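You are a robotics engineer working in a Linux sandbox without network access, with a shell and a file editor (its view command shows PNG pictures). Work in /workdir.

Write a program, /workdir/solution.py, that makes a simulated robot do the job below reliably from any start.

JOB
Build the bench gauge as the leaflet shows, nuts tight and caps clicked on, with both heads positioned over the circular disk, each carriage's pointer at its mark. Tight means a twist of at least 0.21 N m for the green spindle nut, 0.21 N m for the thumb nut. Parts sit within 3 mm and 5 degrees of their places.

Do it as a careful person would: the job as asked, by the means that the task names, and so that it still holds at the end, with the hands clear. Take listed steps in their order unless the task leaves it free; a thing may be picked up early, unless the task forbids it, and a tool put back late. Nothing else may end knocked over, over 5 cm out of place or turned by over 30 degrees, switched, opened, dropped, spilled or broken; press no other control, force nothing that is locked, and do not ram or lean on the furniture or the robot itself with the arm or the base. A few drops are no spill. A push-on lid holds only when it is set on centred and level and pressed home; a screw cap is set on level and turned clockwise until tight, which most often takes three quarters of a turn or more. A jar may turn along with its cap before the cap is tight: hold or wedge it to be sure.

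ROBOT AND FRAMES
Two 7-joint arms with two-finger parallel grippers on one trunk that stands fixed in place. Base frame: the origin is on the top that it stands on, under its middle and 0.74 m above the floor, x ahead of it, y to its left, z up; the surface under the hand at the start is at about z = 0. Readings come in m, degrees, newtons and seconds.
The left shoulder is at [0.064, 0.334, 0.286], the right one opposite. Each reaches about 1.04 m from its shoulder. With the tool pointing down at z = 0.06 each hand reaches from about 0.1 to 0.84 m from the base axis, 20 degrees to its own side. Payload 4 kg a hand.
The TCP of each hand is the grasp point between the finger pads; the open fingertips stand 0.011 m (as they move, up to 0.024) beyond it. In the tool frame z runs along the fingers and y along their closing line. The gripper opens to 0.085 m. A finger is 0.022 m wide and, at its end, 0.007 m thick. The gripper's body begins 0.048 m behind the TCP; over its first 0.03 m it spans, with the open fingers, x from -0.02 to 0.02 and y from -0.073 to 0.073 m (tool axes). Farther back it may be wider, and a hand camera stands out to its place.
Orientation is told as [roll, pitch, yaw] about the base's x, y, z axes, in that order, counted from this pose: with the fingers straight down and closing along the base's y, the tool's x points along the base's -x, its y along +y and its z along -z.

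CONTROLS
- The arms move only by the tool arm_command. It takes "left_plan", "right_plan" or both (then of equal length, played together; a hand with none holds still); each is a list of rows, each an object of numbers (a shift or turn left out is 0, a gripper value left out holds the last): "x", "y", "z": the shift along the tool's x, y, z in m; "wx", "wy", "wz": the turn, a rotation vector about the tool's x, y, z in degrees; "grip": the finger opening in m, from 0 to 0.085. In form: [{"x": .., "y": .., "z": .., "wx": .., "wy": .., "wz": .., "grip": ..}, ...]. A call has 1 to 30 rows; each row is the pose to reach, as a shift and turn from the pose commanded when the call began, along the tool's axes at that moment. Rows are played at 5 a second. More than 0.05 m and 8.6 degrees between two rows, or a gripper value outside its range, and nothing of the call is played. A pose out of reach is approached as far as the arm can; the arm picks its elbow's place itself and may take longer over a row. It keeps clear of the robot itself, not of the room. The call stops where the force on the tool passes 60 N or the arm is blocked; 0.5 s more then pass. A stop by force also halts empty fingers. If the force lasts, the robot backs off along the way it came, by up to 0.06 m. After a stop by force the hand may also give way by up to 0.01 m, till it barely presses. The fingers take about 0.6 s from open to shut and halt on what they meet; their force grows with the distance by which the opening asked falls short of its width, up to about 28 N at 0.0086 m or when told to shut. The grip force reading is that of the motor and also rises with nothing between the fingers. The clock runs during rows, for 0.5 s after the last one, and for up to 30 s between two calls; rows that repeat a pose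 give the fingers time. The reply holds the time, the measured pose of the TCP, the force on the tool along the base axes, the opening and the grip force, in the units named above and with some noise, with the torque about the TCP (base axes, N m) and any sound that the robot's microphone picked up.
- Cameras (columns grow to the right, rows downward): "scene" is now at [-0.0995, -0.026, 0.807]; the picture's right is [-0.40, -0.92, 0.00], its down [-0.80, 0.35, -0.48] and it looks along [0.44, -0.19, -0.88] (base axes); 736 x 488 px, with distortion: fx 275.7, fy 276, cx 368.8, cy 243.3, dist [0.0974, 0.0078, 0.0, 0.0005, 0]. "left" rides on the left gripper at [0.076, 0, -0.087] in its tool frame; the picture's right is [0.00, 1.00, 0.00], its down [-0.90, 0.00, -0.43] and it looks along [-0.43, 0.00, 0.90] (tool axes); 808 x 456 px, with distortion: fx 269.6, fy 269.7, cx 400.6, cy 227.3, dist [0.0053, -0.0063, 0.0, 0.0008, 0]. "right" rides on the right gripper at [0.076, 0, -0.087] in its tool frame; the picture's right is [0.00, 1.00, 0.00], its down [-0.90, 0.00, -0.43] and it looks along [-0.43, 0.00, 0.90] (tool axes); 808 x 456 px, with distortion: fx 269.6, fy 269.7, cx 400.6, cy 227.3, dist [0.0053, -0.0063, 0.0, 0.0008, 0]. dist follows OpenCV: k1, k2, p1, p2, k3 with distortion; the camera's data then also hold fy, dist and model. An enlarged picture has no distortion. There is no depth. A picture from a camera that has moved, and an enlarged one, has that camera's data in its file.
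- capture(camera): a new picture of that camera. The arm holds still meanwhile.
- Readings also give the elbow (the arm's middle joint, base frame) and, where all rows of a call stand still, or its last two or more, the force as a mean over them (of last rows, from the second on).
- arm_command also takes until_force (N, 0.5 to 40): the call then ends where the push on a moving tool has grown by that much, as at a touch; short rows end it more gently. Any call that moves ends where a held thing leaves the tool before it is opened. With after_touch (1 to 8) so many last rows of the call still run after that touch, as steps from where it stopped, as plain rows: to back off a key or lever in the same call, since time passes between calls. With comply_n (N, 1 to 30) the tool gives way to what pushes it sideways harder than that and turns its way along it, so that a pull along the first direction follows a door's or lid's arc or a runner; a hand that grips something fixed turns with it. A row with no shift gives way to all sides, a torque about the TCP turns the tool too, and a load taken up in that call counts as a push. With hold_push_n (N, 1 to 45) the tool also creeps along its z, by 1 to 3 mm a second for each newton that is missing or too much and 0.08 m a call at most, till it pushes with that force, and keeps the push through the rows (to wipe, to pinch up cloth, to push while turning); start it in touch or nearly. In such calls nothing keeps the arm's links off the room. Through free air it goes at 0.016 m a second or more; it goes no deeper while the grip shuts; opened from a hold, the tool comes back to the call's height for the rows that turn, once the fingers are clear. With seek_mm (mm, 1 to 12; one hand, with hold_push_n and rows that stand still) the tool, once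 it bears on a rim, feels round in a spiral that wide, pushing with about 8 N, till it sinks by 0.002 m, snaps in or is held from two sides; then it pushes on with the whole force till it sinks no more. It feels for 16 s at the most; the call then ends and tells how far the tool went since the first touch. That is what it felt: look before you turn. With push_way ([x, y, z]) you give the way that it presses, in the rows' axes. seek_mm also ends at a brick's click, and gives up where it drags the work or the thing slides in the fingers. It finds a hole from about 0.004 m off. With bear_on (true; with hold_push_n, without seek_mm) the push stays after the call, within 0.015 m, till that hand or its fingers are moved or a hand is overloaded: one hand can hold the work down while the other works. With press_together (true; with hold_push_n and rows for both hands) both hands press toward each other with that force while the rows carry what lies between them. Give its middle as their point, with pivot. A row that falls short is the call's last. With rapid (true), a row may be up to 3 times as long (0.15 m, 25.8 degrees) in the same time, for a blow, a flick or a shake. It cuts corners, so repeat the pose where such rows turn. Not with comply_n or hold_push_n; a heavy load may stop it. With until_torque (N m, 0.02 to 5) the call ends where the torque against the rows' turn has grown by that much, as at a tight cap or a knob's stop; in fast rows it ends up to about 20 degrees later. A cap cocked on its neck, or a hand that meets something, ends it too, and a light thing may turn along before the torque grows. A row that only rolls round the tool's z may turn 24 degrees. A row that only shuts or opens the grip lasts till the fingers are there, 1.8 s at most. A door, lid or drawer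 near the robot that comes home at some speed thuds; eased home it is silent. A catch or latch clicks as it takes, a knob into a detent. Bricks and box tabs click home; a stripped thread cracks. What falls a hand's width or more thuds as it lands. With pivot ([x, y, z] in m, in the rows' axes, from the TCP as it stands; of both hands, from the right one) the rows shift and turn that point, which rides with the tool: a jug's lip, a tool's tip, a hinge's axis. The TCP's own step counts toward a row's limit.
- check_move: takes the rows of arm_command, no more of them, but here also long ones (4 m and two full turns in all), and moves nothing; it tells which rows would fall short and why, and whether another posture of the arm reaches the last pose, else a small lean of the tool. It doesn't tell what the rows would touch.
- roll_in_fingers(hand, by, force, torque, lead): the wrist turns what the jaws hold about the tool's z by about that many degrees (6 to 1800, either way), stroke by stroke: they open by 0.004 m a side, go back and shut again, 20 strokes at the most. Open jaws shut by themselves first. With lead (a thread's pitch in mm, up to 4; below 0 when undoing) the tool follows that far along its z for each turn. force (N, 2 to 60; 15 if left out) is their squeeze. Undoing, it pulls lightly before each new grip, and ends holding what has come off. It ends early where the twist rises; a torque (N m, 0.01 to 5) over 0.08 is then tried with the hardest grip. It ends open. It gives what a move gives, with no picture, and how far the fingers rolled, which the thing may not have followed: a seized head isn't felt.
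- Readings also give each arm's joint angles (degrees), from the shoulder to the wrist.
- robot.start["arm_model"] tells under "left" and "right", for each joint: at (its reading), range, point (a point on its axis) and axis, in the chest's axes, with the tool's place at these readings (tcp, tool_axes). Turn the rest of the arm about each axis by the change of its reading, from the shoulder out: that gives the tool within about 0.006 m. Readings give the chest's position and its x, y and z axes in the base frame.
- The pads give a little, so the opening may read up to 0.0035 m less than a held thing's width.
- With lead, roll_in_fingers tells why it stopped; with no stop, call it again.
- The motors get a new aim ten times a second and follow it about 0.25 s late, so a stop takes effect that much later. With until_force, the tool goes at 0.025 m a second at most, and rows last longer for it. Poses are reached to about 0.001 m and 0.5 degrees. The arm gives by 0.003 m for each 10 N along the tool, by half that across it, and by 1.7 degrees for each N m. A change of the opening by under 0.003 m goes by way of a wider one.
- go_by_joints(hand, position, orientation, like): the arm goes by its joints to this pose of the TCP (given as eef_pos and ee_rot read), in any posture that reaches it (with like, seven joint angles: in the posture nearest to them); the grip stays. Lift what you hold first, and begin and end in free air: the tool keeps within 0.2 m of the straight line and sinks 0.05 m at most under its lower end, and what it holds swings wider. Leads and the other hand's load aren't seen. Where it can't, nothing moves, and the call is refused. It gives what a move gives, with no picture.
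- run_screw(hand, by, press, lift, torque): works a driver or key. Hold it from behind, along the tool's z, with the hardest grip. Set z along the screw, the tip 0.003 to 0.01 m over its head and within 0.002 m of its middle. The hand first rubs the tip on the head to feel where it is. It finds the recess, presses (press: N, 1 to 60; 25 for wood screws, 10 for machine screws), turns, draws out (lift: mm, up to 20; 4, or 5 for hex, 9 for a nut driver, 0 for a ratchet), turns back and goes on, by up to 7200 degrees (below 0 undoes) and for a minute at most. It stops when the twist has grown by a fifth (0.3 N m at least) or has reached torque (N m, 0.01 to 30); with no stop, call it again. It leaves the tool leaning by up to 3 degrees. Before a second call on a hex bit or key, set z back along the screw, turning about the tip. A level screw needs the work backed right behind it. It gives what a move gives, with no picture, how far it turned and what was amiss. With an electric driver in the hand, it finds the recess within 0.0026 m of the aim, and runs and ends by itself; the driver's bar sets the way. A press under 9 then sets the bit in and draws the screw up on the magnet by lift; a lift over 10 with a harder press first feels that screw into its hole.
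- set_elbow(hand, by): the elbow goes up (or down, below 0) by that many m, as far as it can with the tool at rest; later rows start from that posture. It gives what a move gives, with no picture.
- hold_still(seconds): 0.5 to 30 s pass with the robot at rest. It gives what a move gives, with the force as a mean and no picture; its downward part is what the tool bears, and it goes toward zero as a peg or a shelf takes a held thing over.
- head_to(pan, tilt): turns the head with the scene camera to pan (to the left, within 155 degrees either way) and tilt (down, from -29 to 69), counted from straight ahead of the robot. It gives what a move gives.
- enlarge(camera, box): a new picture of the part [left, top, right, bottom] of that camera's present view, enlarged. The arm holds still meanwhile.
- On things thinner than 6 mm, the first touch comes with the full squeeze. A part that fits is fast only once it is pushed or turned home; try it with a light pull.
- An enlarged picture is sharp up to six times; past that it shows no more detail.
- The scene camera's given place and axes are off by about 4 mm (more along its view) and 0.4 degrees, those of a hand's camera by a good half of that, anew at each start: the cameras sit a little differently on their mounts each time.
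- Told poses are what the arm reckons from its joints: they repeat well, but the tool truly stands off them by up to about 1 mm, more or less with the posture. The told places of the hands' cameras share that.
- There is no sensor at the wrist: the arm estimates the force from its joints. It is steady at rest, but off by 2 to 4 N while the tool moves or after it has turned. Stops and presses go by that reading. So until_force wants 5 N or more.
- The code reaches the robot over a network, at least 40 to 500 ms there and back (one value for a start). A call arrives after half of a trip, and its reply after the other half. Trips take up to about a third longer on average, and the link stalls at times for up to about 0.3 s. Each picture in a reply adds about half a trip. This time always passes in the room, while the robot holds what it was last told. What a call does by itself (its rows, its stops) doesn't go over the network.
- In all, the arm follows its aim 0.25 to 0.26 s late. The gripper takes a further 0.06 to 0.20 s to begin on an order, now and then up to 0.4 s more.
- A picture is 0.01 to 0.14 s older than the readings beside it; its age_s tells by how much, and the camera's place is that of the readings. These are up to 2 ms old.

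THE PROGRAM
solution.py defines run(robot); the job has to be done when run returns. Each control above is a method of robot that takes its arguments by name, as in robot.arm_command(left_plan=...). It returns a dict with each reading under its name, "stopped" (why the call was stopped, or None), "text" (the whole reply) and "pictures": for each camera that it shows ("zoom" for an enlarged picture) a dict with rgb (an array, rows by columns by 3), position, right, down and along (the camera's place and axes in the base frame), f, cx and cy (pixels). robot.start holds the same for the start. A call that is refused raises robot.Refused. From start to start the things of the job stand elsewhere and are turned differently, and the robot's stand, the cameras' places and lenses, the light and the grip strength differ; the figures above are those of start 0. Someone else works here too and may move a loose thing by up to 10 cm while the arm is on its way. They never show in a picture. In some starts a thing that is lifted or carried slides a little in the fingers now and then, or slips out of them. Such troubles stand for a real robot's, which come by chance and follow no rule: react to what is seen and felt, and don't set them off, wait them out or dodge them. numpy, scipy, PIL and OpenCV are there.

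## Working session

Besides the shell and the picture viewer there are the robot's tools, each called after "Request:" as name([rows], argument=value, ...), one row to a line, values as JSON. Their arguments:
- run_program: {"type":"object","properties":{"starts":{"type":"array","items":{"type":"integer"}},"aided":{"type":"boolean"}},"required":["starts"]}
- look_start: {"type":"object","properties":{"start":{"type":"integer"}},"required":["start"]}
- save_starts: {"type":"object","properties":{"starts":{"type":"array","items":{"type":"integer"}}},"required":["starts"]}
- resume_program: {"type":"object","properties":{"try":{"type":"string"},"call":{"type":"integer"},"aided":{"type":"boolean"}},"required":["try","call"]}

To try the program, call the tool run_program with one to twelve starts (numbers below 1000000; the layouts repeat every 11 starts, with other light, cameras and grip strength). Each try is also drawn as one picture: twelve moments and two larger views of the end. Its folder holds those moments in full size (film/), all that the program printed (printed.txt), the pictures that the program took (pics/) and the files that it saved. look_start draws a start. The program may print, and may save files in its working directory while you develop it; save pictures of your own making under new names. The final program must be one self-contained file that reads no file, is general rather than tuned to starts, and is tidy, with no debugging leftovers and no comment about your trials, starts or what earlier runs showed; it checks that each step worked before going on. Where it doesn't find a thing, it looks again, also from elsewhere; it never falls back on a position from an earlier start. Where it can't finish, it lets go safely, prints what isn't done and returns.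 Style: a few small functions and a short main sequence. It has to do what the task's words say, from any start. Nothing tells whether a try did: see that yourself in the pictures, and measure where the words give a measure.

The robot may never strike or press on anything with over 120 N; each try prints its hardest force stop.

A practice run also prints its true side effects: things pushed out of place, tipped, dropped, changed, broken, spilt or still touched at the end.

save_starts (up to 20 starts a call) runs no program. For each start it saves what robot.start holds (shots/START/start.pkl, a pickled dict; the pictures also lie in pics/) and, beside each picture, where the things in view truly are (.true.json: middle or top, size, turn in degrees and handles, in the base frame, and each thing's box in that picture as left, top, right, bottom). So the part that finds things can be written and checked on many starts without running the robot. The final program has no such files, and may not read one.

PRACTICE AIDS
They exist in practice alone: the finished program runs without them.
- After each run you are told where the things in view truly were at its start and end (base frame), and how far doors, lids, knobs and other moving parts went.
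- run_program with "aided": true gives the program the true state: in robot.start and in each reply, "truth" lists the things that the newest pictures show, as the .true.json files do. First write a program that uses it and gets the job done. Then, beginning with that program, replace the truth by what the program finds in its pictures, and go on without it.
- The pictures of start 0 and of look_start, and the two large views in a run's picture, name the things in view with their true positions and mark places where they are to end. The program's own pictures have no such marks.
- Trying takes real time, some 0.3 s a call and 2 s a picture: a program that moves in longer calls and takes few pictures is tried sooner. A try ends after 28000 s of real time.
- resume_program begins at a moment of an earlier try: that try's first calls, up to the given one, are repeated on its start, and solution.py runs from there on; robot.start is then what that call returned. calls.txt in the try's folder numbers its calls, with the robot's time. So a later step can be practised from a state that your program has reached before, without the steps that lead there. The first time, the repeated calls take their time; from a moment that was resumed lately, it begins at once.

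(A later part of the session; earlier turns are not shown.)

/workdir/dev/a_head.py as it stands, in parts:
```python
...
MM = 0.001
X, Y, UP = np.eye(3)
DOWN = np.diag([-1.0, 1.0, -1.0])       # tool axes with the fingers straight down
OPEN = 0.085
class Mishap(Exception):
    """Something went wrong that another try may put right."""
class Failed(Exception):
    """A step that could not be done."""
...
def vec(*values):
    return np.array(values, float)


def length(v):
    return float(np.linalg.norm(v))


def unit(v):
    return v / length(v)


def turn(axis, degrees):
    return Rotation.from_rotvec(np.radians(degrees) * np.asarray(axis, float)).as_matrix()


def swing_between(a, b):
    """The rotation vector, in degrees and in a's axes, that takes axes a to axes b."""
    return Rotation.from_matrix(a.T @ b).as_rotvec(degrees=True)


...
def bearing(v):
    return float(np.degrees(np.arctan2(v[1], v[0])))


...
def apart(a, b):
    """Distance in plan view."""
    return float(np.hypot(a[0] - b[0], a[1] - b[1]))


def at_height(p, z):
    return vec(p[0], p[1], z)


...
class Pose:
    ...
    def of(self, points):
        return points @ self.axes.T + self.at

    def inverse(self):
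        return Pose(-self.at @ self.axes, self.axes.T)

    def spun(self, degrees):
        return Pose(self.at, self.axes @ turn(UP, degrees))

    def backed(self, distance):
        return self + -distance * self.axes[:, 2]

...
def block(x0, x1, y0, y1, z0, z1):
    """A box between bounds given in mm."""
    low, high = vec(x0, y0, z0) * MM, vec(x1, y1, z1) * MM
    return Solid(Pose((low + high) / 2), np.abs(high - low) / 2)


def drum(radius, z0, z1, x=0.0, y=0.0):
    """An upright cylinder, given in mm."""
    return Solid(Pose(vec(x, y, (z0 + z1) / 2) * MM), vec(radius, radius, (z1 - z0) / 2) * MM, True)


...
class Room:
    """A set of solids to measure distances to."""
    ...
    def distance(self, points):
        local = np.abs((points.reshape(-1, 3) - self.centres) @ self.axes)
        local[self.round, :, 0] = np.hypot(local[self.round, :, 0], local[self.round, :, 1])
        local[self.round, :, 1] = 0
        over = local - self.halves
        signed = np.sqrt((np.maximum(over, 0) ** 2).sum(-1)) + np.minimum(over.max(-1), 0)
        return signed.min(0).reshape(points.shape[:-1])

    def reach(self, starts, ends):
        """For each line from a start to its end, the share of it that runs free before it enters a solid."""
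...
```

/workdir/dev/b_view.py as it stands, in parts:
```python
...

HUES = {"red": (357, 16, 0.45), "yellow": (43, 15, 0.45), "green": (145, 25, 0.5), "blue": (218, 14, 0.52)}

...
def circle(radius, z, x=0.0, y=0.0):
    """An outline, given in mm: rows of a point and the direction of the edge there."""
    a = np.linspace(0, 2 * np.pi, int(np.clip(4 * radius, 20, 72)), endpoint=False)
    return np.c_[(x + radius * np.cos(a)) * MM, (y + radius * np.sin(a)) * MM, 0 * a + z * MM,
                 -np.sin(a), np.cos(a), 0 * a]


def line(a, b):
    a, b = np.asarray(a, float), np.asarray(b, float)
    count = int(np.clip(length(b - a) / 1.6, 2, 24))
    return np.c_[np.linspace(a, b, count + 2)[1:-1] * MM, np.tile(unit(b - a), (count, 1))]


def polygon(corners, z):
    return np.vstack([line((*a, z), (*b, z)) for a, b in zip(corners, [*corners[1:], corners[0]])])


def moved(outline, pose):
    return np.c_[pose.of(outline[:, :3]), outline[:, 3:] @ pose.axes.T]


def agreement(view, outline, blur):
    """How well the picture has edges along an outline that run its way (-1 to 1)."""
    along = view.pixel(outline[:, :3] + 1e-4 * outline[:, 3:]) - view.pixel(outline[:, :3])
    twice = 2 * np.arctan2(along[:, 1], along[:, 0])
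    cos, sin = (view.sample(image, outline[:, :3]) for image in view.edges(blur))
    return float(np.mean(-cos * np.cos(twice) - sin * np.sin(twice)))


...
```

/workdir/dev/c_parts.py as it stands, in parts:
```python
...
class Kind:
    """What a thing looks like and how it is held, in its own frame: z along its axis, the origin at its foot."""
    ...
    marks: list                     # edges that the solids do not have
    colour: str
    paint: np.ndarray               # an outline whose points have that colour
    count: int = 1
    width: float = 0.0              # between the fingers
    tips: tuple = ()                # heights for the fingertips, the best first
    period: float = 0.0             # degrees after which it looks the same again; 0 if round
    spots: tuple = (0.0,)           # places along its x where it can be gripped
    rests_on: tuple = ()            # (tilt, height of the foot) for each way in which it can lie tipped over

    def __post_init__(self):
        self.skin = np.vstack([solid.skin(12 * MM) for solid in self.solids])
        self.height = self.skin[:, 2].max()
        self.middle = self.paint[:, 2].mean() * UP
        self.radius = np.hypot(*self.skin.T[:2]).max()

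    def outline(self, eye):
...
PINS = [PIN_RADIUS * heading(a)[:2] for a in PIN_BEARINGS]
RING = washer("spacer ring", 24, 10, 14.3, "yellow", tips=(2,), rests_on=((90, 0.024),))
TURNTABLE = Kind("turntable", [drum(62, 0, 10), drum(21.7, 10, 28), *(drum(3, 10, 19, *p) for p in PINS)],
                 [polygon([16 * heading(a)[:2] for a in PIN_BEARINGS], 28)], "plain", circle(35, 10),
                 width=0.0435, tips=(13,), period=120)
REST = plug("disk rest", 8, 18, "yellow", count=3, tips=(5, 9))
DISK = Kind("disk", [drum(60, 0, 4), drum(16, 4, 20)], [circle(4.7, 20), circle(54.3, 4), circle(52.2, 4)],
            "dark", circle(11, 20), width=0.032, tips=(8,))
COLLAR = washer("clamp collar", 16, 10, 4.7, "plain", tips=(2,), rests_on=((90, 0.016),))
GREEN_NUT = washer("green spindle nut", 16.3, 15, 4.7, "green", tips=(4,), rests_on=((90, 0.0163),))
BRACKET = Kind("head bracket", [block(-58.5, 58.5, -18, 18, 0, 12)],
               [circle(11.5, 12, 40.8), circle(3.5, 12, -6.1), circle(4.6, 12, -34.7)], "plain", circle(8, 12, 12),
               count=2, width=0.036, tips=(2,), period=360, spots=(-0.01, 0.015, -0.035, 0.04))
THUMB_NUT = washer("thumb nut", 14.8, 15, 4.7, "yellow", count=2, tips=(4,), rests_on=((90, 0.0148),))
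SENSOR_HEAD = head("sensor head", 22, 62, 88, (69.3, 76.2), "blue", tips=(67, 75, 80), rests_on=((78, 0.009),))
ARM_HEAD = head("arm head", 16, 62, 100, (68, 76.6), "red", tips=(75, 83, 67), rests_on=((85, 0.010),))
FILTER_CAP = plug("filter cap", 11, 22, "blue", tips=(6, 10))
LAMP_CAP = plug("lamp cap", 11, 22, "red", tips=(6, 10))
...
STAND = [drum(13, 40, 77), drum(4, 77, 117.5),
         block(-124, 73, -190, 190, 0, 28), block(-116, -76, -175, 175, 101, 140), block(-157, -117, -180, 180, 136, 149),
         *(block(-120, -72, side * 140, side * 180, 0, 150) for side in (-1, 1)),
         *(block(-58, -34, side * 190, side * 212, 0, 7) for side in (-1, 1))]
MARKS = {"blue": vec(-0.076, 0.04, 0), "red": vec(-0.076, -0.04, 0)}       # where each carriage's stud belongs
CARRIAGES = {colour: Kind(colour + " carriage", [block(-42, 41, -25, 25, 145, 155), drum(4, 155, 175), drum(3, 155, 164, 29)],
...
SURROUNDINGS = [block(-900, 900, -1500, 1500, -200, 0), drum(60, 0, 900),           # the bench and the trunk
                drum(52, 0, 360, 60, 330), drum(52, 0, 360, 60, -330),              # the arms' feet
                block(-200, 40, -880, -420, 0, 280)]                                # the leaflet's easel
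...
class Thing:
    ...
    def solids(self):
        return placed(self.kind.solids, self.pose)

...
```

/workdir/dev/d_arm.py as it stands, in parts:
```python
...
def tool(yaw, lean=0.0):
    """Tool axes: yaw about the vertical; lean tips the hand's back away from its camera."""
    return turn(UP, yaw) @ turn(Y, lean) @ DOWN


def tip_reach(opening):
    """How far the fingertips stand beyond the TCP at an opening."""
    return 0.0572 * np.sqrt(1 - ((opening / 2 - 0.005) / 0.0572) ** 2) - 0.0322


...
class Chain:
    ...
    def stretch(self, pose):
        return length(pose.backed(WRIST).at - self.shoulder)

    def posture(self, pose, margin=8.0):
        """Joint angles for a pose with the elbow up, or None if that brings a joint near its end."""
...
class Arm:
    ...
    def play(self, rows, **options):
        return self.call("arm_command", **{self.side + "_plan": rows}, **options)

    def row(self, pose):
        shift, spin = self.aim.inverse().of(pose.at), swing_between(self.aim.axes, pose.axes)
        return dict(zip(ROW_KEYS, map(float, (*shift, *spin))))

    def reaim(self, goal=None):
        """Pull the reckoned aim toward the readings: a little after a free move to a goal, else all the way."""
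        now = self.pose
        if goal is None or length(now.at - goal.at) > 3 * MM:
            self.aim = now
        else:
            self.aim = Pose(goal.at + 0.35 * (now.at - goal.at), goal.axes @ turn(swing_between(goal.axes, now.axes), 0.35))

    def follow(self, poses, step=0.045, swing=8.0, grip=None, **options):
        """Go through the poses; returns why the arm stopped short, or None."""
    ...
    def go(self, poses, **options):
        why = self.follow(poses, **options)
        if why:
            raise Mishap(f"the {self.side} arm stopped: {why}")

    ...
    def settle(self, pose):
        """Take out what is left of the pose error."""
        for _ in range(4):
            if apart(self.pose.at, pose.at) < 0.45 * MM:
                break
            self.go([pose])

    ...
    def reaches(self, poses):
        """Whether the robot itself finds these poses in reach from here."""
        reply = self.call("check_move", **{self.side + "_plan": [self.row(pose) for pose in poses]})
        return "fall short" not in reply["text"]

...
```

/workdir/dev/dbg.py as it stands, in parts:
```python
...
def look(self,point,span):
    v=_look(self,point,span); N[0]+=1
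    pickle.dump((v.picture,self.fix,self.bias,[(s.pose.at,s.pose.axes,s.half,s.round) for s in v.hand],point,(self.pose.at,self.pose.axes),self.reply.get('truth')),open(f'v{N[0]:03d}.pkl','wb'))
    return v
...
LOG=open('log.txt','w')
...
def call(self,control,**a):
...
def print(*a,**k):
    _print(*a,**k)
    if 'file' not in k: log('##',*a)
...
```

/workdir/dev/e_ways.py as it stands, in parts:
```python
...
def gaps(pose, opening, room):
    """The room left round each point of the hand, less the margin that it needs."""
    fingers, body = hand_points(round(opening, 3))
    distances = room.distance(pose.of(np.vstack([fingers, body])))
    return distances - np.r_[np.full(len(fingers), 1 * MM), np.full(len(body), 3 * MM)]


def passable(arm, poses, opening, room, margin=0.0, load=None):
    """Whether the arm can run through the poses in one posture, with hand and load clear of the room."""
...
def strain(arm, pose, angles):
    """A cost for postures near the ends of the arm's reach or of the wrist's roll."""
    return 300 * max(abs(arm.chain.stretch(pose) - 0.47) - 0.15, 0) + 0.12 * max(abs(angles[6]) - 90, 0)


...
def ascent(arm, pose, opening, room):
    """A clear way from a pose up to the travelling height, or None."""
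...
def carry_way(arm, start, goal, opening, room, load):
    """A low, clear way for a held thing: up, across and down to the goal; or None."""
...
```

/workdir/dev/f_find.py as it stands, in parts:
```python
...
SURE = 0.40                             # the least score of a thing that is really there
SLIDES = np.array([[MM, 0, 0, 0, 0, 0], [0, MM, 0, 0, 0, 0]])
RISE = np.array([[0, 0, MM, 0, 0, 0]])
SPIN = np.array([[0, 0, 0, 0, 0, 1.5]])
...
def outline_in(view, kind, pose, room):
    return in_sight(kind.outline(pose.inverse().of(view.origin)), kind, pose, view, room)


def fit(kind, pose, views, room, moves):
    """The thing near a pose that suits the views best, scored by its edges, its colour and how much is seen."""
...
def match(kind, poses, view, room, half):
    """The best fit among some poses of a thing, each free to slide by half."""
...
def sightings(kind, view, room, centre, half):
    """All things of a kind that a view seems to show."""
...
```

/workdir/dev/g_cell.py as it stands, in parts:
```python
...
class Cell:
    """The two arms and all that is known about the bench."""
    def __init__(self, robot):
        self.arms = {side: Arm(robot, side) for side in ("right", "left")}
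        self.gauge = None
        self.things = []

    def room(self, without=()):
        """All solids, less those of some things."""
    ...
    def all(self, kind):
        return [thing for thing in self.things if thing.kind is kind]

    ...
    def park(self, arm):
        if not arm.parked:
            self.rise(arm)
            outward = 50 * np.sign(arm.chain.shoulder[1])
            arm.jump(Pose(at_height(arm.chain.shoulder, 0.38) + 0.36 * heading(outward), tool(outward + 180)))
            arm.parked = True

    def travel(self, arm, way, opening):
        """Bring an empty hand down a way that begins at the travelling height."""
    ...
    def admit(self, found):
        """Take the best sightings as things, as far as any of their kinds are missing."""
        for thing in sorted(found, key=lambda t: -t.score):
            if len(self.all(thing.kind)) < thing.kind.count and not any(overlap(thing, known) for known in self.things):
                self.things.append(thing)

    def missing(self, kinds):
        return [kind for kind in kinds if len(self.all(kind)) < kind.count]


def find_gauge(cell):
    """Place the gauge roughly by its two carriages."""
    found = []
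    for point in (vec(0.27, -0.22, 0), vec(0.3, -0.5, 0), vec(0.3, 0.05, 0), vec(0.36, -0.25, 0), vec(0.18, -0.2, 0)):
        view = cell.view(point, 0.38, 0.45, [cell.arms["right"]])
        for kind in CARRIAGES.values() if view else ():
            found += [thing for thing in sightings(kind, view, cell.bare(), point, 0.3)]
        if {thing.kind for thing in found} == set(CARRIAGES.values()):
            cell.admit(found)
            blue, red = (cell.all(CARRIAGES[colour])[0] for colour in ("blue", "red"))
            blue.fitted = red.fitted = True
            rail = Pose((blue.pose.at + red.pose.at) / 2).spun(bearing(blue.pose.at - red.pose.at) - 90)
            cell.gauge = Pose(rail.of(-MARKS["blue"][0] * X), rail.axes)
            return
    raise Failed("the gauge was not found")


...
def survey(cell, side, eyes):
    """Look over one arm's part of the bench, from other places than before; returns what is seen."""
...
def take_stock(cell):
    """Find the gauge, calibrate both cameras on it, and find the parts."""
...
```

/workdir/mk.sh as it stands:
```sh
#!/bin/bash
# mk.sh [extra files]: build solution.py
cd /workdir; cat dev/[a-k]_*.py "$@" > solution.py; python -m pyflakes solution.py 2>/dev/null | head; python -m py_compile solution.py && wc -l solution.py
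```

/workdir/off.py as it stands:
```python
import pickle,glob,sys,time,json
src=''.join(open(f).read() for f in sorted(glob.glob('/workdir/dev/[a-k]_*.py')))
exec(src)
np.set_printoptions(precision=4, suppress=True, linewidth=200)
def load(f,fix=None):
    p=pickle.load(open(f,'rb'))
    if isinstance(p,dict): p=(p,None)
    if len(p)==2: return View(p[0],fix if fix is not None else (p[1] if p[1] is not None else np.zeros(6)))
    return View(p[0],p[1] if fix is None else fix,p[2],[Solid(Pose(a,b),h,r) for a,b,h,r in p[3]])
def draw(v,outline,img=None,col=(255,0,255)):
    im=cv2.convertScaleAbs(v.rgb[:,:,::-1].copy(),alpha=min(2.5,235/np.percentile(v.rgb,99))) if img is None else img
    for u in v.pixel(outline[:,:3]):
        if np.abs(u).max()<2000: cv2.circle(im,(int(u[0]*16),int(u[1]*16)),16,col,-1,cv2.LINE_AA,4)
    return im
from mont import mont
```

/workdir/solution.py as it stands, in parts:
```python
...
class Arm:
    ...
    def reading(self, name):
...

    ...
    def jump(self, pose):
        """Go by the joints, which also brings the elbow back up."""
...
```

View /workdir/view/m.png

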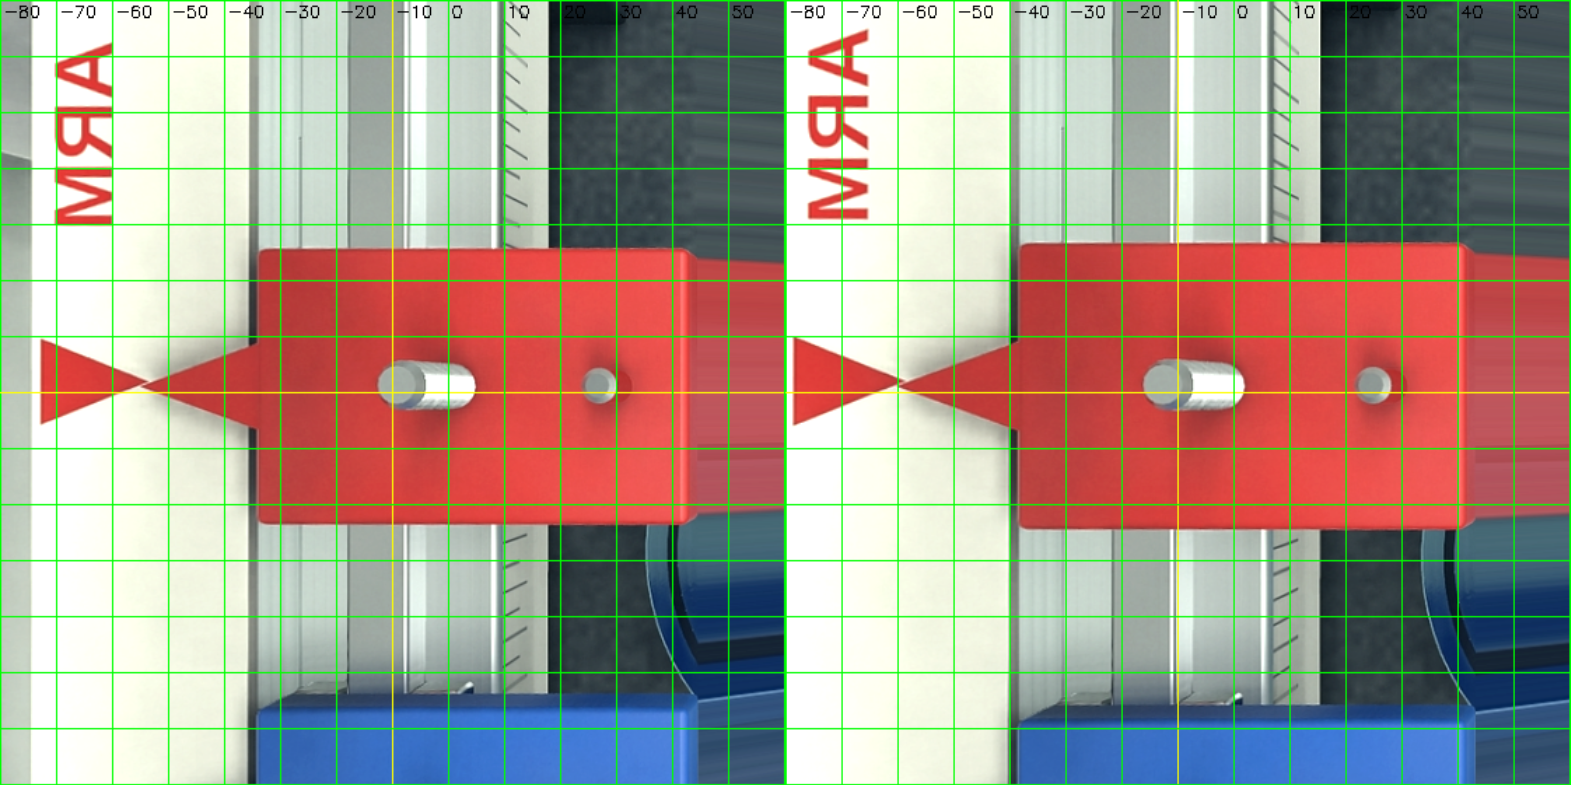

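```bash
cd /workdir
python - <<'E'
s=open('dev/b_view.py').read()
s=s.replace('"blue": (218, 14, 0.52)','"blue": (220, 13, 0.36)').replace('"red": (357, 16, 0.45)','"red": (357, 16, 0.40)')
open('dev/b_view.py','w').write(s)
s=open('dev/c_parts.py').read()
a=s.index('MARKS = {'); b=s.index('BENCH =')
s=s[:a]+'''RAIL = -0.076                           # the x of the carriages' studs
SIDES = {"blue": 1, "red": -1}
CARRIAGES = {colour: Kind(colour + " carriage", [block(-35, 42.5, -24.7, 24.7, 145, 155), drum(4, 155, 175), drum(3, 155, 164, 29)],
                          [line((-35, side * 7.5, 152), (-57.5, 0, 152)) for side in (-1, 1)], colour, circle(17, 155),
                          width=0.05, tips=(147,), period=360) for colour in SIDES}
MARKS = {colour: Kind(colour + " mark", [drum(0.1, 149.2, 149.3, -70)], [polygon([(-78, -7.7), (-78, 7.7), (-58, 0)], 149.2)],
                      colour, circle(2, 149.3, -71)) for colour in SIDES}

'''+s[b:]
s=s.replace("136, 149)","136, 148.5)")
s=s.replace("    rests_on: tuple = ()","    straight: bool = False          # has to be held along its axis to be fitted\n    rests_on: tuple = ()")
s=s.replace('"green", tips=(4,),','"green", tips=(4,), straight=True,').replace('count=2, tips=(4,),','count=2, tips=(4,), straight=True,').replace('tips=(6, 10))','tips=(6, 10), straight=True)')
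s=s.replace("self.middle = self.paint[:, 2].mean() * UP","self.middle = self.paint[:, 2].mean() * UP")
open('dev/c_parts.py','w').write(s)
s=open('dev/g_cell.py').read()
s=s.replace('rail.of(-MARKS["blue"][0] * X)','rail.of(-RAIL * X)')
s=s.replace("        self.things = []\n","        self.things = []\n        self.last_seen = {}                 # for each kind, where one of it went missing\n")
s=s.replace('''    def missing(self''','''    def lose(self, thing, place):
        self.things.remove(thing)
        self.last_seen[thing.kind] = place

    def missing(self''')
s+='''

def hunt(cell, kind):
    """Look for a missing thing: round the place where it was last, and then all over the bench."""
    wanted = len(cell.all(kind)) + 1
    if kind in cell.last_seen:
        above = at_height(cell.last_seen[kind], 0.5)
        place = above - cell.room().reach(above[None], above[None] - 0.6 * UP)[0] * 0.6 * UP
        eyes = []
        while len(eyes) < 3 and len(cell.all(kind)) < wanted:
            view = cell.view(place, 0.26, 0.28, unlike=eyes)
            if view is None:
                break
            eyes.append(view.origin)
            cell.admit(sightings(kind, view, cell.room(), place, 0.2))
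    eyes = {}
    for side in ("right", "left") * 2:
        if len(cell.all(kind)) < wanted:
            cell.admit(survey(cell, side, eyes))
    if len(cell.all(kind)) < wanted:
        raise Failed(f"the {kind.name} was not found")


def measure(cell, thing, views=()):
    """A thing's whole pose, with its height and tilt, from two sides."""
    kind, views, room = thing.kind, list(views), cell.room([thing])
    middle = thing.pose.of(kind.height / 2 * UP)
    while len(views) < 2:
        view = cell.view(middle, 0.13 + kind.height / 2, 0.05 + max(kind.height, 2 * kind.radius),
                         unlike=[v.origin for v in views] or [middle + UP])
        if view is None:
            break
        views.append(view)
    if not views:
        return thing
    tilts = np.c_[np.zeros((2, 3)), thing.pose.axes.T[:2] * 0.08 / max(kind.height, 2 * kind.radius)]
    moves = np.vstack([SLIDES, RISE, tilts, SPIN][:3 + bool(kind.period)])
    starts = [match(kind, [thing.pose + z * UP], views[0], room, 0.012).pose for z in (0, 0.006, 0.012, -0.006)]
    return max((fit(kind, start, views, room, moves) for start in starts), key=lambda found: found.score)
'''
open('dev/g_cell.py','w').write(s)
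E
cat > dev/h_hand.py <<'E'


# ---------------------------------------------------------------- choosing a grasp

HOVER = 0.08                            # the hand looks at a thing from so far before it grips
LET_GO = 0.008                          # how much the fingers open to let go


@dataclass
class Site:
    """Where a thing belongs; entry is how far above that its foot clears what it goes onto."""
    pose: Pose
    entry: float = 0.0


@dataclass
class Plan:
    arm: Arm
    start: Pose                         # the thing's pose, spun about its axis to suit the grasp
    grasp: Pose                         # the tool in the thing's frame
    opening: float
    site: Site
    way: list = None


def alike(kind, pose):
    """The poses that make no difference to a thing."""
    if 30 < pose.tilt < 150:
        pose = Pose(pose.at, turn(UP, bearing(pose.axes[:, 2])) @ turn(Y, pose.tilt))
        return [pose, pose.spun(180)]
    return [pose.spun(spin) for spin in np.arange(0, 360, kind.period or 15)]


def grasp_of(thing, yaw, lean, tips, spot):
    """The tool's pose in a thing's frame, with the lower corner of the pads on it but clear of its support."""
    kind, axes = thing.kind, tool(yaw, lean)
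    point = vec(spot, 0, (tips + 7) * MM)
    pad = vec(-8 * MM * np.sin(np.radians(lean)), 0, tip_reach(kind.width) - 7 * MM)
    grasp = Pose(point - axes @ pad, axes)
    corners = np.array([(side * 11 * MM, 0, tip_reach(kind.width)) for side in (-1, 1)])
    start = min(alike(kind, thing.pose), key=lambda pose: (pose @ grasp).axes[2, 2])
    lacking = thing.pose.of(kind.skin)[:, 2].min() + 2 * MM - (start @ grasp).of(corners)[:, 2].min()
    return grasp + max(lacking, 0) * start.axes[2]


def ease(arm, pose, opening, room):
    """A cost for a pose of the hand, by posture and by how crowded it is there; None if it cannot be taken."""
    angles = arm.chain.posture(pose) if pose.axes[2, 2] < -0.5 else None
    if angles is None:
        return None
    left = gaps(pose, opening, room)
    if left.min() < 0:
        return None
    return strain(arm, pose, angles) + 0.03 * abs(angles[6]) + 1.5 * np.exp(-left / (4 * MM)).sum()


def best_few(options):
    return sorted((option for option in options if option[0] is not None), key=lambda option: option[0])[:4]


def plans(cell, thing, sites, straight=False):
    """Ways to take a thing to one of the sites, those with the least lean first."""
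    kind, room, emptied = thing.kind, cell.room(), cell.room([thing])
    yaws = {0: (0,), 120: range(0, 120, 15), 360: (0, 180)}[kind.period]
    for leans in [(0,)] if straight else [(0,), (15, -15), (30, -30), (45, -45), (55, -55), (135, -135)]:
        options = []
        for arm, lean, yaw, tips, spot in product(cell.arms.values(), leans, yaws, kind.tips, kind.spots):
            grasp = grasp_of(thing, yaw, lean, tips, spot)
            picks = best_few((ease(arm, pose @ grasp, kind.width + spare, room), pose, spare)
                             for pose in alike(kind, thing.pose) for spare in (0.014, 0.007))
            places = picks and best_few((ease(arm, pose @ grasp, kind.width + LET_GO, emptied), Site(pose, site.entry))
                                        for site in sites for pose in alike(kind, site.pose))
            habit = 6 * kind.tips.index(tips) + 6 * kind.spots.index(spot) + 4 * arm.parked
            options += [(habit + pick + place + 8 * (spare < 0.01), Plan(arm, pose, grasp, kind.width + spare, site))
                        for (pick, pose, spare), (place, site) in product(picks, places)]
        for _, plan in sorted(options, key=lambda option: option[0])[:40]:
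            if completed(plan, kind, room, emptied):
                yield plan


def above(site, grasp):
    return site.pose @ grasp + (site.entry + 0.01) * UP


def completed(plan, kind, room, emptied):
    """Whether the hand has a clear way in, across and out; notes the way in."""
    arm, grip, end = plan.arm, plan.start @ plan.grasp, plan.site.pose @ plan.grasp
    way = passable(arm, [grip.backed(HOVER), grip], plan.opening, room) and ascent(arm, grip.backed(HOVER), plan.opening, room)
    if not way or not passable(arm, [above(plan.site, plan.grasp), end, end.backed(HOVER)], kind.width + LET_GO, emptied):
        return False
    plan.way = way[::-1]
    return bool(carry_way(arm, grip, above(plan.site, plan.grasp), kind.width, emptied, plan.grasp.inverse().of(kind.skin)))


def free_sites(cell, thing, near, tilt=0):
    """Clear places on the bench where a thing can be put down and gripped from straight above."""
    kind, room, right = thing.kind, cell.room([thing]), cell.arms["right"]
    points = [vec(x, y, 0) for x in np.arange(0.22, 0.485 - kind.radius, 0.02) for y in np.arange(-0.74, 0.3, 0.02)]
    points = [p for p in points if 0.29 < right.chain.stretch(Pose(p + 0.03 * UP, DOWN)) < 0.66
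              and Room(room.solids[1:]).distance(p + np.outer((0.005, 0.08, 0.15), UP)).min() > kind.radius + 0.045]
    foot = dict(kind.rests_on).get(tilt, 0)
    return [Site(Pose(p + foot * UP, turn(UP, yaw) @ turn(Y, tilt)), 0.002) for p in sorted(points, key=lambda p: apart(p, near))[:12:4]
            for yaw in (range(0, 360, 45) if tilt or kind.period == 360 else (0,))]


# ---------------------------------------------------------------- taking and placing

class Load:
    """A thing in the fingers."""

    def __init__(self, cell, arm, thing, grasp):
        self.cell, self.arm, self.thing, self.kind, self.grasp = cell, arm, thing, thing.kind, grasp

    @property
    def pose(self):
        return self.arm.pose @ self.grasp.inverse()

    @property
    def held(self):
        return abs(self.arm.width - self.kind.width + 1.5 * MM) < 4 * MM

    def check(self):
        """Look whether the thing has slid in the fingers, and reckon with where it is now."""
        arm, kind, expected = self.arm, self.kind, self.pose
        pivot = arm.pose.of(vec(0, 0, tip_reach(kind.width) - 7 * MM))
        view = arm.look(expected.of(kind.height / 2 * UP), 0.035 + max(kind.height, 2 * kind.radius))
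        room, (x, y, z) = Room(SURROUNDINGS), arm.pose.axes.T
        outline = outline_in(view, kind, expected, room)[0]
        guesses = [Pose(pivot + (dx * x + dz * z) * MM, turn(y, pitch)) @ (expected + -pivot)
                   for dx, dz, pitch in product(range(-9, 10, 2), range(-5, 12, 2), range(-20, 21, 4))]
        guesses.sort(key=lambda pose: -agreement(view, moved(outline, pose), 6.0))
        moves = np.array([[*x * MM, 0, 0, 0], [*z * MM, 0, 0, 0], [0, 0, 0, *y * 0.08 / max(kind.height, 2 * kind.radius)]])
        stayed = fit(kind, expected, [view], room, moves[:1])
        slid = max((fit(kind, pose, [view], room, moves) for pose in [expected, *guesses[:4]]), key=lambda t: t.score)
        log('inhand', kind.name, [(round(t.score, 2), np.round((t.pose.at - expected.at) @ arm.pose.axes / MM, 1), round(swing_between(expected.axes, t.pose.axes) @ (y @ expected.axes), 1)) for t in (stayed, slid)])
        found = slid if slid.score > stayed.score + 0.12 else stayed
        if found.score > SURE and (found is slid or length(found.pose.at - expected.at) > 0.7 * MM):
            self.grasp = found.pose.inverse() @ arm.pose

    def carry(self, site):
        """Bring the thing above a site, ready to go down."""
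        arm, goal = self.arm, above(site, self.grasp)
        way = carry_way(arm, arm.aim, goal, self.kind.width, self.cell.room([self.thing]), self.grasp.inverse().of(self.kind.skin))
        if way is None:
            raise Mishap(f"there is no way to carry the {self.kind.name}")
        arm.go(way, step=0.035)

    def short(self, site):
        return self.pose.at[2] - site.pose.at[2]

    def lower(self, site, force=7):
        """Line the thing up over a site and lower it till it bears."""
        arm, end = self.arm, site.pose @ self.grasp
        arm.go([end + (site.entry + 3 * MM) * UP], step=0.01, swing=4.0)
        arm.settle(end + (site.entry + 3 * MM) * UP)
        arm.follow([end + -2 * MM * UP], step=0.005, until_force=force)
        if not self.held:
            raise Mishap(f"the {self.kind.name} left the fingers")

    def feel(self, force=12):
        """Feel for the way in where the thing bears on a rim, and push it on."""
        self.arm.play([{}] * 3, hold_push_n=force, seek_mm=4, push_way=(-self.arm.pose.axes[2]).tolist())
        self.arm.reaim()

    def release(self):
        """Let go and draw back to where the camera sees the thing."""
        arm, self.thing.pose = self.arm, self.pose
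        arm.grip(self.kind.width + LET_GO)
        arm.reaim()
        arm.go([arm.aim.backed(0.025)], step=0.013)
        arm.go([arm.aim.backed(HOVER - 0.025)] * 2)


def close_look(cell, arm, thing):
    """A thing found anew near where it is thought to be, from where the hand is."""
    kind = thing.kind
    view = arm.look(thing.pose.of(kind.height / 2 * UP), 0.04 + max(kind.height, 2 * kind.radius))
    return match(kind, [thing.pose], view, cell.room([thing]), 0.008), view


def take(cell, thing, options):
    """Grip a thing by the first plan that the arm can follow; returns the load and its site, or None."""
    kind = thing.kind
    for _, plan in zip(range(6), options):
        try:
            cell.travel(plan.arm, plan.way, plan.opening)
            if plan.arm.reaches([plan.start @ plan.grasp]):
                break
        except Mishap as mishap:
            print(mishap)
    else:
        return None
    arm, thing.pose = plan.arm, plan.start
    found, _ = close_look(cell, arm, thing)
    log('take', show(found), 'was', show(thing), arm.side, 'lean', round(180 - plan.grasp.tilt), plan.opening)
    if found.score < SURE:
        cell.lose(thing, thing.pose.at)
        raise Mishap(f"the {kind.name} is not where it was")
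    shift, thing.pose = apart(found.pose.at, thing.pose.at), found.pose
    grip = thing.pose @ plan.grasp
    if shift > 2 * MM and not passable(arm, [grip.backed(HOVER), grip], plan.opening, cell.room()):
        raise Mishap(f"the {kind.name} needs another grasp")
    arm.go([grip.backed(0.035)], step=0.025)
    blocked = arm.follow([grip], step=0.006, until_force=10)
    if not blocked:
        arm.settle(grip)
        arm.grip(0)
    grasp = thing.pose.inverse() @ arm.pose
    load = Load(cell, arm, thing, grasp + (grasp.axes[:, 1] @ (plan.grasp.at - grasp.at)) * grasp.axes[:, 1])
    if blocked or not load.held:
        arm.grip(plan.opening)
        arm.follow([arm.aim.backed(HOVER)], step=0.02)
        cell.lose(thing, thing.pose.at)
        raise Mishap(f"the fingers did not get the {kind.name}")
    return load, plan.site


def put_down(load, site):
    load.carry(site)
    load.check()
    load.lower(site, force=6)
    load.release()
    load.thing.pose = Pose(at_height(load.thing.pose.at, site.pose.at[2]), site.pose.axes)


def get_rid_of(load):
    """After a mishap: put a thing that is still held down on the bench, or note that it is lost."""
    cell, arm, thing = load.cell, load.arm, load.thing
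    for site in free_sites(cell, thing, arm.pose.at) if load.held else ():
        options = [(ease(arm, pose @ load.grasp, load.kind.width + LET_GO, cell.room([thing])), pose)
                   for pose in alike(load.kind, site.pose)]
        for _, pose in best_few(options)[:2]:
            try:
                return put_down(load, Site(pose, site.entry)) if load.held else None
            except Mishap as mishap:
                print(mishap)
    if load.held:
        raise Failed(f"the {load.kind.name} could not be put down")
    cell.lose(thing, arm.pose.at)
    arm.grip(min(load.kind.width + LET_GO, OPEN))


def loose(cell, kind):
    """A thing of a kind that is not fitted yet, with its pose known well enough to plan a grasp."""
    if all(thing.fitted for thing in cell.all(kind)):
        hunt(cell, kind)
    thing = max((thing for thing in cell.all(kind) if not thing.fitted), key=lambda thing: thing.pose.at[0])
    if kind.height > 0.05 or thing.pose.tilt > 30 or thing.pose.at[2] > 5 * MM:
        found = measure(cell, thing)
        log('measured', show(found), 'was', show(thing))
        if found.score < SURE:
            cell.lose(thing, thing.pose.at)
            raise Mishap(f"the {kind.name} is not where it was")
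        thing.pose = found.pose
    return thing


def fetch(cell, kind, site):
    """Take a thing of a kind in a grasp that suits the site, after putting it elsewhere if no grasp does."""
    for _ in range(4):
        thing = loose(cell, kind)
        taken = take(cell, thing, plans(cell, thing, [site], kind.straight))
        if taken:
            return taken
        for tilt in (0, 90)[:1 + (90 in dict(kind.rests_on))]:
            taken = taken or take(cell, thing, plans(cell, thing, free_sites(cell, thing, thing.pose.at, tilt)))
        if not taken:
            break
        try:
            put_down(*taken)
        except Mishap:
            get_rid_of(taken[0])
            raise
    raise Mishap(f"no grasp was found for the {kind.name}")
E
cat > dev/i_job.py <<'E'


# ---------------------------------------------------------------- the steps of the leaflet

PITCH = 1.25                            # of the studs' thread, in mm
TIGHT = 0.32                            # N m; the job asks for 0.21


def slide_on(load, site):
    """Lower a thing till it is home, feeling for the way in where it stops short."""
    load.lower(site)
    for _ in range(2):
        if load.short(site) > 1.5 * MM:
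            load.feel()
    log('short', load.kind.name, load.short(site) / MM, (load.pose.at - site.pose.at) / MM)
    if load.short(site) > max(site.entry - 4 * MM, 1.5 * MM):
        load.arm.go([above(site, load.grasp)], step=0.01)
        raise Mishap(f"the {load.kind.name} did not go on")


def screw_on(load, site):
    """Set a nut on its stud and turn it till it is tight."""
    arm = load.arm
    if np.hypot(*load.grasp.inverse().at[:2]) > 1.2 * MM or load.grasp.tilt < 177:
        raise Mishap(f"the {load.kind.name} sits askew in the fingers")
    load.lower(site, force=6)
    log('short', load.kind.name, load.short(site) / MM)
    for _ in range(6):
        reply = arm.call("roll_in_fingers", hand=arm.side, by=1800, force=15, torque=TIGHT, lead=PITCH)
        if "twist at the wrist rose" in reply["text"] or load.short(site) < -2 * MM:
            break
    arm.reaim()
    log('short', load.kind.name, load.short(site) / MM)


def click_on(load, site):
    """Set a cap on its pin and press it till it clicks."""
    arm = load.arm
    load.lower(site, force=6)
    log('short', load.kind.name, load.short(site) / MM)
    if load.short(site) > 6 * MM:
        load.feel(8)
    arm.follow([arm.aim + -(load.short(site) + 0.012) * UP], step=0.002, until_force=30)
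    log('short', load.kind.name, load.short(site) / MM)


def confirm(cell, arm, thing, site):
    """Look whether a thing that was let go of sits in its place; a second view settles any doubt."""
    thing.pose = site.pose
    found, view = close_look(cell, arm, thing)
    log('confirm', show(found), (found.pose.at - site.pose.at) / MM)
    if found.score < SURE or apart(found.pose.at, site.pose.at) > 1.5 * MM:
        found = measure(cell, thing, [view])
        log('confirm2', show(found), (found.pose.at - site.pose.at) / MM)
    if found.score < SURE:
        cell.lose(thing, site.pose.at)
        raise Mishap(f"the {thing.kind.name} did not stay in its place")
    thing.pose = found.pose
    if length(found.pose.at - site.pose.at) > 2.7 * MM or found.pose.tilt > 4.5:
        raise Mishap(f"the {thing.kind.name} does not sit right")
    thing.fitted = True


def fit_part(cell, kind, site, fasten=slide_on):
    """Fetch a part, fit it and check it; tries again after a mishap."""
    for _ in range(7):
        load = None
        try:
            load, goal = fetch(cell, kind, site)
            load.carry(goal)
            load.check()
            fasten(load, goal)
            load.release()
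            arm, thing, load = load.arm, load.thing, None
            confirm(cell, arm, thing, goal)
            return thing
        except Mishap as mishap:
            print(mishap)
            if load:
                get_rid_of(load)
    raise Failed(f"the {kind.name} could not be fitted")


def pointer_error(cell, colour):
    """How far a carriage has to go along the rail to its mark; notes where the carriage is."""
    carriage, = cell.all(CARRIAGES[colour])
    rail = Pose(cell.gauge.of(vec(RAIL, 0.04 * SIDES[colour], 0)), cell.gauge.axes)
    eyes = []
    for _ in range(3):
        point = (rail.of(vec(-0.05, 0, 0.15)) + carriage.pose.of(vec(0, 0, 0.15))) / 2
        view = cell.view(point + 0.03 * UP, 0.09, 0.12 + apart(rail.at, carriage.pose.at), unlike=eyes)
        if view is None:
            break
        eyes.append(view.origin)
        room = cell.room([carriage])
        mark = match(MARKS[colour], [rail], view, room, 0.03)
        found = match(carriage.kind, [Pose(carriage.pose.at, rail.axes)], view, room, 0.01)
        found = fit(carriage.kind, Pose(found.pose.at, rail.axes), [view], room, SLIDES)
        log('pointer', show(mark), show(found))
        if min(mark.score, found.score) > SURE:
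            carriage.pose = found.pose
            return (mark.pose.at - found.pose.at) @ rail.axes[:, 1]
    raise Failed(f"the {colour} carriage and its mark were not seen")


def push_carriage(cell, carriage, distance):
    """Grip a carriage by its sides and slide it along the rail."""
    kind, room, shift = carriage.kind, cell.room([carriage]), distance * cell.gauge.axes[:, 1]
    opening = kind.width + 0.012
    for arm, yaw in product(cell.arms.values(), (180, 0)):
        grip = carriage.pose @ Pose(vec(0.022, 0, kind.tips[0] * MM + tip_reach(kind.width)), tool(yaw))
        way = ascent(arm, grip.backed(0.05), opening, room)
        if way and passable(arm, [grip.backed(0.05), grip, grip + shift, (grip + shift).backed(0.05)], opening, room):
            break
    else:
        raise Failed(f"the {kind.name} is out of reach")
    cell.travel(arm, way[::-1], opening)
    arm.go([grip], step=0.008, until_force=10)
    arm.settle(grip)
    arm.grip(0)
    arm.follow([grip + shift], step=0.008, until_force=25)
    lag = ((grip + shift).at - arm.pose.at) @ unit(shift)
    if 0.3 * MM < lag < 4 * MM:
        arm.play([arm.row(arm.aim + lag * unit(shift))])
    carriage.pose = carriage.pose + (arm.pose.at - grip.at) @ unit(shift) * unit(shift)
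    arm.grip(opening)
    arm.reaim()
    arm.go([arm.aim.backed(0.06)], step=0.03)


def set_carriage(cell, colour, tolerance=0.9 * MM):
    carriage, = cell.all(CARRIAGES[colour])
    for _ in range(5):
        error = pointer_error(cell, colour)
        if abs(error) < tolerance:
            return carriage
        try:
            push_carriage(cell, carriage, error)
        except Mishap as mishap:
            print(mishap)
        tolerance += 0.2 * MM
    raise Failed(f"the {colour} carriage's pointer is not at its mark")


def on(pose, x, y, z, entry, spin=0):
    """A level site at a place, given in mm, in the frame of a pose."""
    return Site(Pose(pose.of(vec(x, y, z) * MM)).spun(bearing(pose.axes[:, 0]) + spin), entry * MM)


def build(cell):
    """The leaflet's steps in their order; yields the name of each before it is done."""
    take_stock(cell)
    gauge = cell.gauge
    yield "spacer ring"
    fit_part(cell, RING, on(gauge, 0, 0, 40, 78))
    yield "turntable"
    turntable = fit_part(cell, TURNTABLE, on(gauge, 0, 0, 50, 68, spin=180))
    yield "disk rests"
    for pin in PINS:
        fit_part(cell, REST, on(turntable.pose, *pin, 10, 9))
    yield "disk"
    fit_part(cell, DISK, on(gauge, 0, 0, 78, 40))
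    yield "clamp collar"
    fit_part(cell, COLLAR, on(gauge, 0, 0, 98, 20))
    yield "spindle nut"
    fit_part(cell, GREEN_NUT, on(gauge, 0, 0, 108, 10), screw_on)
    yield "carriages"
    carriages = [set_carriage(cell, colour) for colour in SIDES]
    yield "brackets"
    brackets = [fit_part(cell, BRACKET, on(carriage.pose, 34.7, 0, 155, 20)) for carriage in carriages]
    yield "thumb nuts"
    for bracket in brackets:
        fit_part(cell, THUMB_NUT, on(bracket.pose, -34.7, 0, 12, 10), screw_on)
    yield "heads"
    heads = [fit_part(cell, kind, on(bracket.pose, 40.8, 0, -50, 62))
             for kind, bracket in zip((SENSOR_HEAD, ARM_HEAD), brackets)]
    yield "caps"
    for kind, head in zip((FILTER_CAP, LAMP_CAP), heads):
        fit_part(cell, kind, on(head.pose, 0, 0, head.kind.height / MM - 10, 10), click_on)
    yield "last check of the pointers"
    for colour in SIDES:
        set_carriage(cell, colour, 1.8 * MM)


def run(robot):
    cell, step = Cell(robot), "finding the parts"
    try:
        for step in build(cell):
            log('=====', step, cell.arms['right'].reply['t'], round(time.time() - T0))
            if step == 'spacer ring': [log(show(t)) for t in cell.things]
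        print("The gauge is built.")
    except (Failed, Mishap, robot.Refused) as trouble:
        print(f"Not done: {step} and all that follows, because {trouble}.")
    except Exception: traceback.print_exc(file=LOG); print('EXC')
    for arm in cell.arms.values():
        cell.park(arm)
E
./mk.sh dev/dbg.py
cat > t.py <<'E'
exec(open('off.py').read())
def show(t): return f'{t.kind.name} {np.round(t.pose.at*1000,1)} yaw {bearing(t.pose.axes[:,0]):.1f} tilt {t.pose.tilt:.1f} s {t.score:.2f}'
log=print
NAMES={'brass spacer ring':RING,'small turntable':TURNTABLE,'disk rest':REST,'small circular disk':DISK,'clamp collar':COLLAR,'green spindle nut':GREEN_NUT,'head bracket':BRACKET,'thumb nut':THUMB_NUT,'small sensor head':SENSOR_HEAD,'small arm head':ARM_HEAD,'filter cap':FILTER_CAP,'lamp cap':LAMP_CAP}
class Rb: start=pickle.load(open('/workdir/shots/0/start.pkl','rb'))
def cellfor(yc):
    c=Cell(Rb); c.gauge=Pose(vec(.3245,yc,0))
    for col,s in SIDES.items(): c.things.append(Thing(CARRIAGES[col],Pose(vec(.2485,yc+s*0.04,0)),1,True))
    return c
def tr(kind,x,y,yaw,yc,site,tilt=0):
    c=cellfor(yc)
    foot=dict(kind.rests_on).get(tilt,0)
    t=Thing(kind,Pose(vec(x,y,foot),turn(UP,yaw)@turn(Y,tilt))); c.things.append(t)
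    if kind is REST:
        for k in c.things[:2]: k.pose=k.pose+np.sign(k.pose.at[1]-yc)*0.095*Y
    g=c.gauge; s={'rest':on(g,-48.5,0,60,9),'br':on(g,-41.3,-40,155,20),'nut':on(g,-76,-40,167,10),'head':on(g,0,-40,105,62),'cap':on(g,0,-40,205,10)}[site]
    t0=time.time(); p=next(plans(c,t,[s],kind.straight),None); how='direct'
    if p is None: p=next(plans(c,t,free_sites(c,t,t.pose.at)),None); how='reloc'
    if p is None and kind.rests_on: p=next(plans(c,t,free_sites(c,t,t.pose.at,90)),None); how='lay'
    if p is None: print(kind.name,x,y,'NONE',round(time.time()-t0,1)); return
    g=p.start@p.grasp; e=p.site.pose@p.grasp
    print(kind.name,x,y,how,p.arm.side,'lean',round(180-p.grasp.tilt),'grasp',np.round(p.grasp.at*1000),'yaw',round(bearing(g.axes[:,1])-90),'->',round(bearing(e.axes[:,1])-90),p.opening,round(time.time()-t0,1))
if __name__=='__main__':
  for a in [(.138,-.385,90,-.22),(.138,-.385,-90,-.22),(.14,-.439,0,-.17),(.14,-.439,180,-.17),(.004,-.22,5,-.22),(.004,-.22,185,-.22),(.072,-.166,150,-.22),(.072,-.166,-30,-.22),(.131,-.166,84,-.22),(.131,-.166,264,-.22),(.098,-.142,63,-.22),(.114,-.111,-15,-.22),(.114,-.111,165,-.22),(.416,-.462,-168,-.22)]: tr(BRACKET,*a,'br')
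  for a in [(.083,-.247,0,-.22),(.152,-.256,0,-.27),(.084,-.404,0,-.27),(.25,-.442,0,-.17),(.276,-.391,0,-.17),(.5,-.3,0,-.17)]: tr(REST,*a,'rest')
  tr(THUMB_NUT,.146,-.127,0,-.22,'nut');tr(THUMB_NUT,.453,.233,0,-.17,'nut');tr(THUMB_NUT,.152,-.042,0,-.22,'nut')
  tr(ARM_HEAD,.103,.069,0,-.27,'head');tr(ARM_HEAD,.114,.017,0,-.22,'head');tr(SENSOR_HEAD,.247,.256,140,-.22,'head',78)
  tr(REST,.4,-.5,30,-.22,'rest',90);tr(REST,.4,-.5,30,-.22,'rest',180);tr(LAMP_CAP,.45,-.3,30,-.22,'cap',90)
E
cp t.py plan_test.py; python plan_test.py
```

```text
1558 solution.py
head bracket 0.138 -0.385 reloc right lean 45 grasp [-18.   0.  26.] yaw 90 -> -225 0.049999999999999996 0.4
head bracket 0.138 -0.385 direct right lean 45 grasp [23. -0. 26.] yaw -270 -> -180 0.049999999999999996 0.3
head bracket 0.14 -0.439 direct right lean 30 grasp [45. -0. 28.] yaw -180 -> -180 0.049999999999999996 0.1
head bracket 0.14 -0.439 reloc right lean 30 grasp [-40.   0.  28.] yaw -180 -> -225 0.049999999999999996 0.2
head bracket 0.004 -0.22 NONE 8.8
head bracket 0.004 -0.22 NONE 22.4
head bracket 0.072 -0.166 reloc left lean 30 grasp [35.  0. 28.] yaw -30 -> 0 0.049999999999999996 2.1
head bracket 0.072 -0.166 NONE 2.0
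head bracket 0.131 -0.166 NONE 0.6
head bracket 0.131 -0.166 NONE 0.6
head bracket 0.098 -0.142 NONE 1.5
head bracket 0.114 -0.111 NONE 0.9
head bracket 0.114 -0.111 NONE 0.9
head bracket 0.416 -0.462 direct right lean 0 grasp [15.  0. 26.] yaw 12 -> -180 0.049999999999999996 0.1
disk rest 0.083 -0.247 NONE 6.1
disk rest 0.152 -0.256 NONE 4.5
disk rest 0.084 -0.404 NONE 2.4
disk rest 0.25 -0.442 direct right lean 15 grasp [-3.  0. 30.] yaw -210 -> -180 0.03 0.3
disk rest 0.276 -0.391 direct right lean 15 grasp [-3.  0. 34.] yaw -240 -> -180 0.03 0.4
disk rest 0.5 -0.3 direct right lean 0 grasp [ 0.  0. 30.] yaw -180 -> -180 0.03 0.3
thumb nut 0.146 -0.127 NONE 2.7
thumb nut 0.453 0.233 direct left lean 0 grasp [ 0.  0. 28.] yaw -195 -> -240 0.0436 0.3
thumb nut 0.152 -0.042 reloc right lean 30 grasp [-5.  0. 28.] yaw -90 -> -120 0.0366 1.3
arm head 0.103 0.069 direct right lean 15 grasp [-2.  0. 99.] yaw -120 -> -180 0.046 2.2
arm head 0.114 0.017 direct right lean 15 grasp [-2.  0. 99.] yaw -120 -> -165 0.046 1.9
sensor head 0.247 0.256 NONE 0.3
disk rest 0.4 -0.5 direct right lean 55 grasp [-21.   0.  28.] yaw 30 -> -180 0.03 0.8
disk rest 0.4 -0.5 NONE 1.2
lamp cap 0.45 -0.3 NONE 3.0
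```

```bash
cd /workdir
cat > dev/t_probe.py <<'E'


def run(robot):
    cell=Cell(robot); cell.gauge=Pose(vec(.3245,-.27,0)); L,R=cell.arms['left'],cell.arms['right']
    cell.park(R)
    L.jump(Pose(vec(.25,-.05,.33),tool(180,40))); save=lambda n,c: cv2.imwrite(n,robot.capture(camera=c)['pictures'][c]['rgb'][:,:,::-1])
    L.look(vec(0,-.1,.15),0.9)
    L.jump(Pose(vec(.25,-.12,.36),tool(200,-50))); L.look(vec(0,-.1,.25),0.9)
    L.jump(Pose(vec(.16,-.15,.33),tool(180)))
    def ck(tag,p):
        t=L.call('check_move',left_plan=[L.row(Pose(at_height(p.at,0.3)+0.02*Y,p.axes)),L.row(p)])['text']; print(tag,t[:330].replace('\n',' '))
    for yaw in (90,):
      for x,y in ((.083,-.247),(.083,-.235),(.083,-.22),(.083,-.2),(.05,-.18),(.02,-.18),(.1,-.1),(.08,-.08)):
        ck((x,y,yaw),Pose(vec(x,y,.03),tool(yaw)))
    ck('lean',Pose(vec(.083,-.247,.03),tool(90,-15)))
    ck('lean',Pose(vec(.152,-.256,.03),tool(135,-20)))
    ck('lean',Pose(vec(.152,-.256,.03),tool(135,-35)))
    L.follow([Pose(vec(.09,-.19,.3),tool(120)),Pose(vec(.09,-.19,.25),tool(120))]); print(L.pose.at,L.reading('joint angles'),L.reading('elbow'))
    L.follow([Pose(vec(.03,-.19,.25),tool(120))]); print(L.pose.at,L.reading('joint angles'),L.reading('elbow'))
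E
./mk.sh dev/dbg.py dev/t_probe.py
```

```text
1577 solution.py
```

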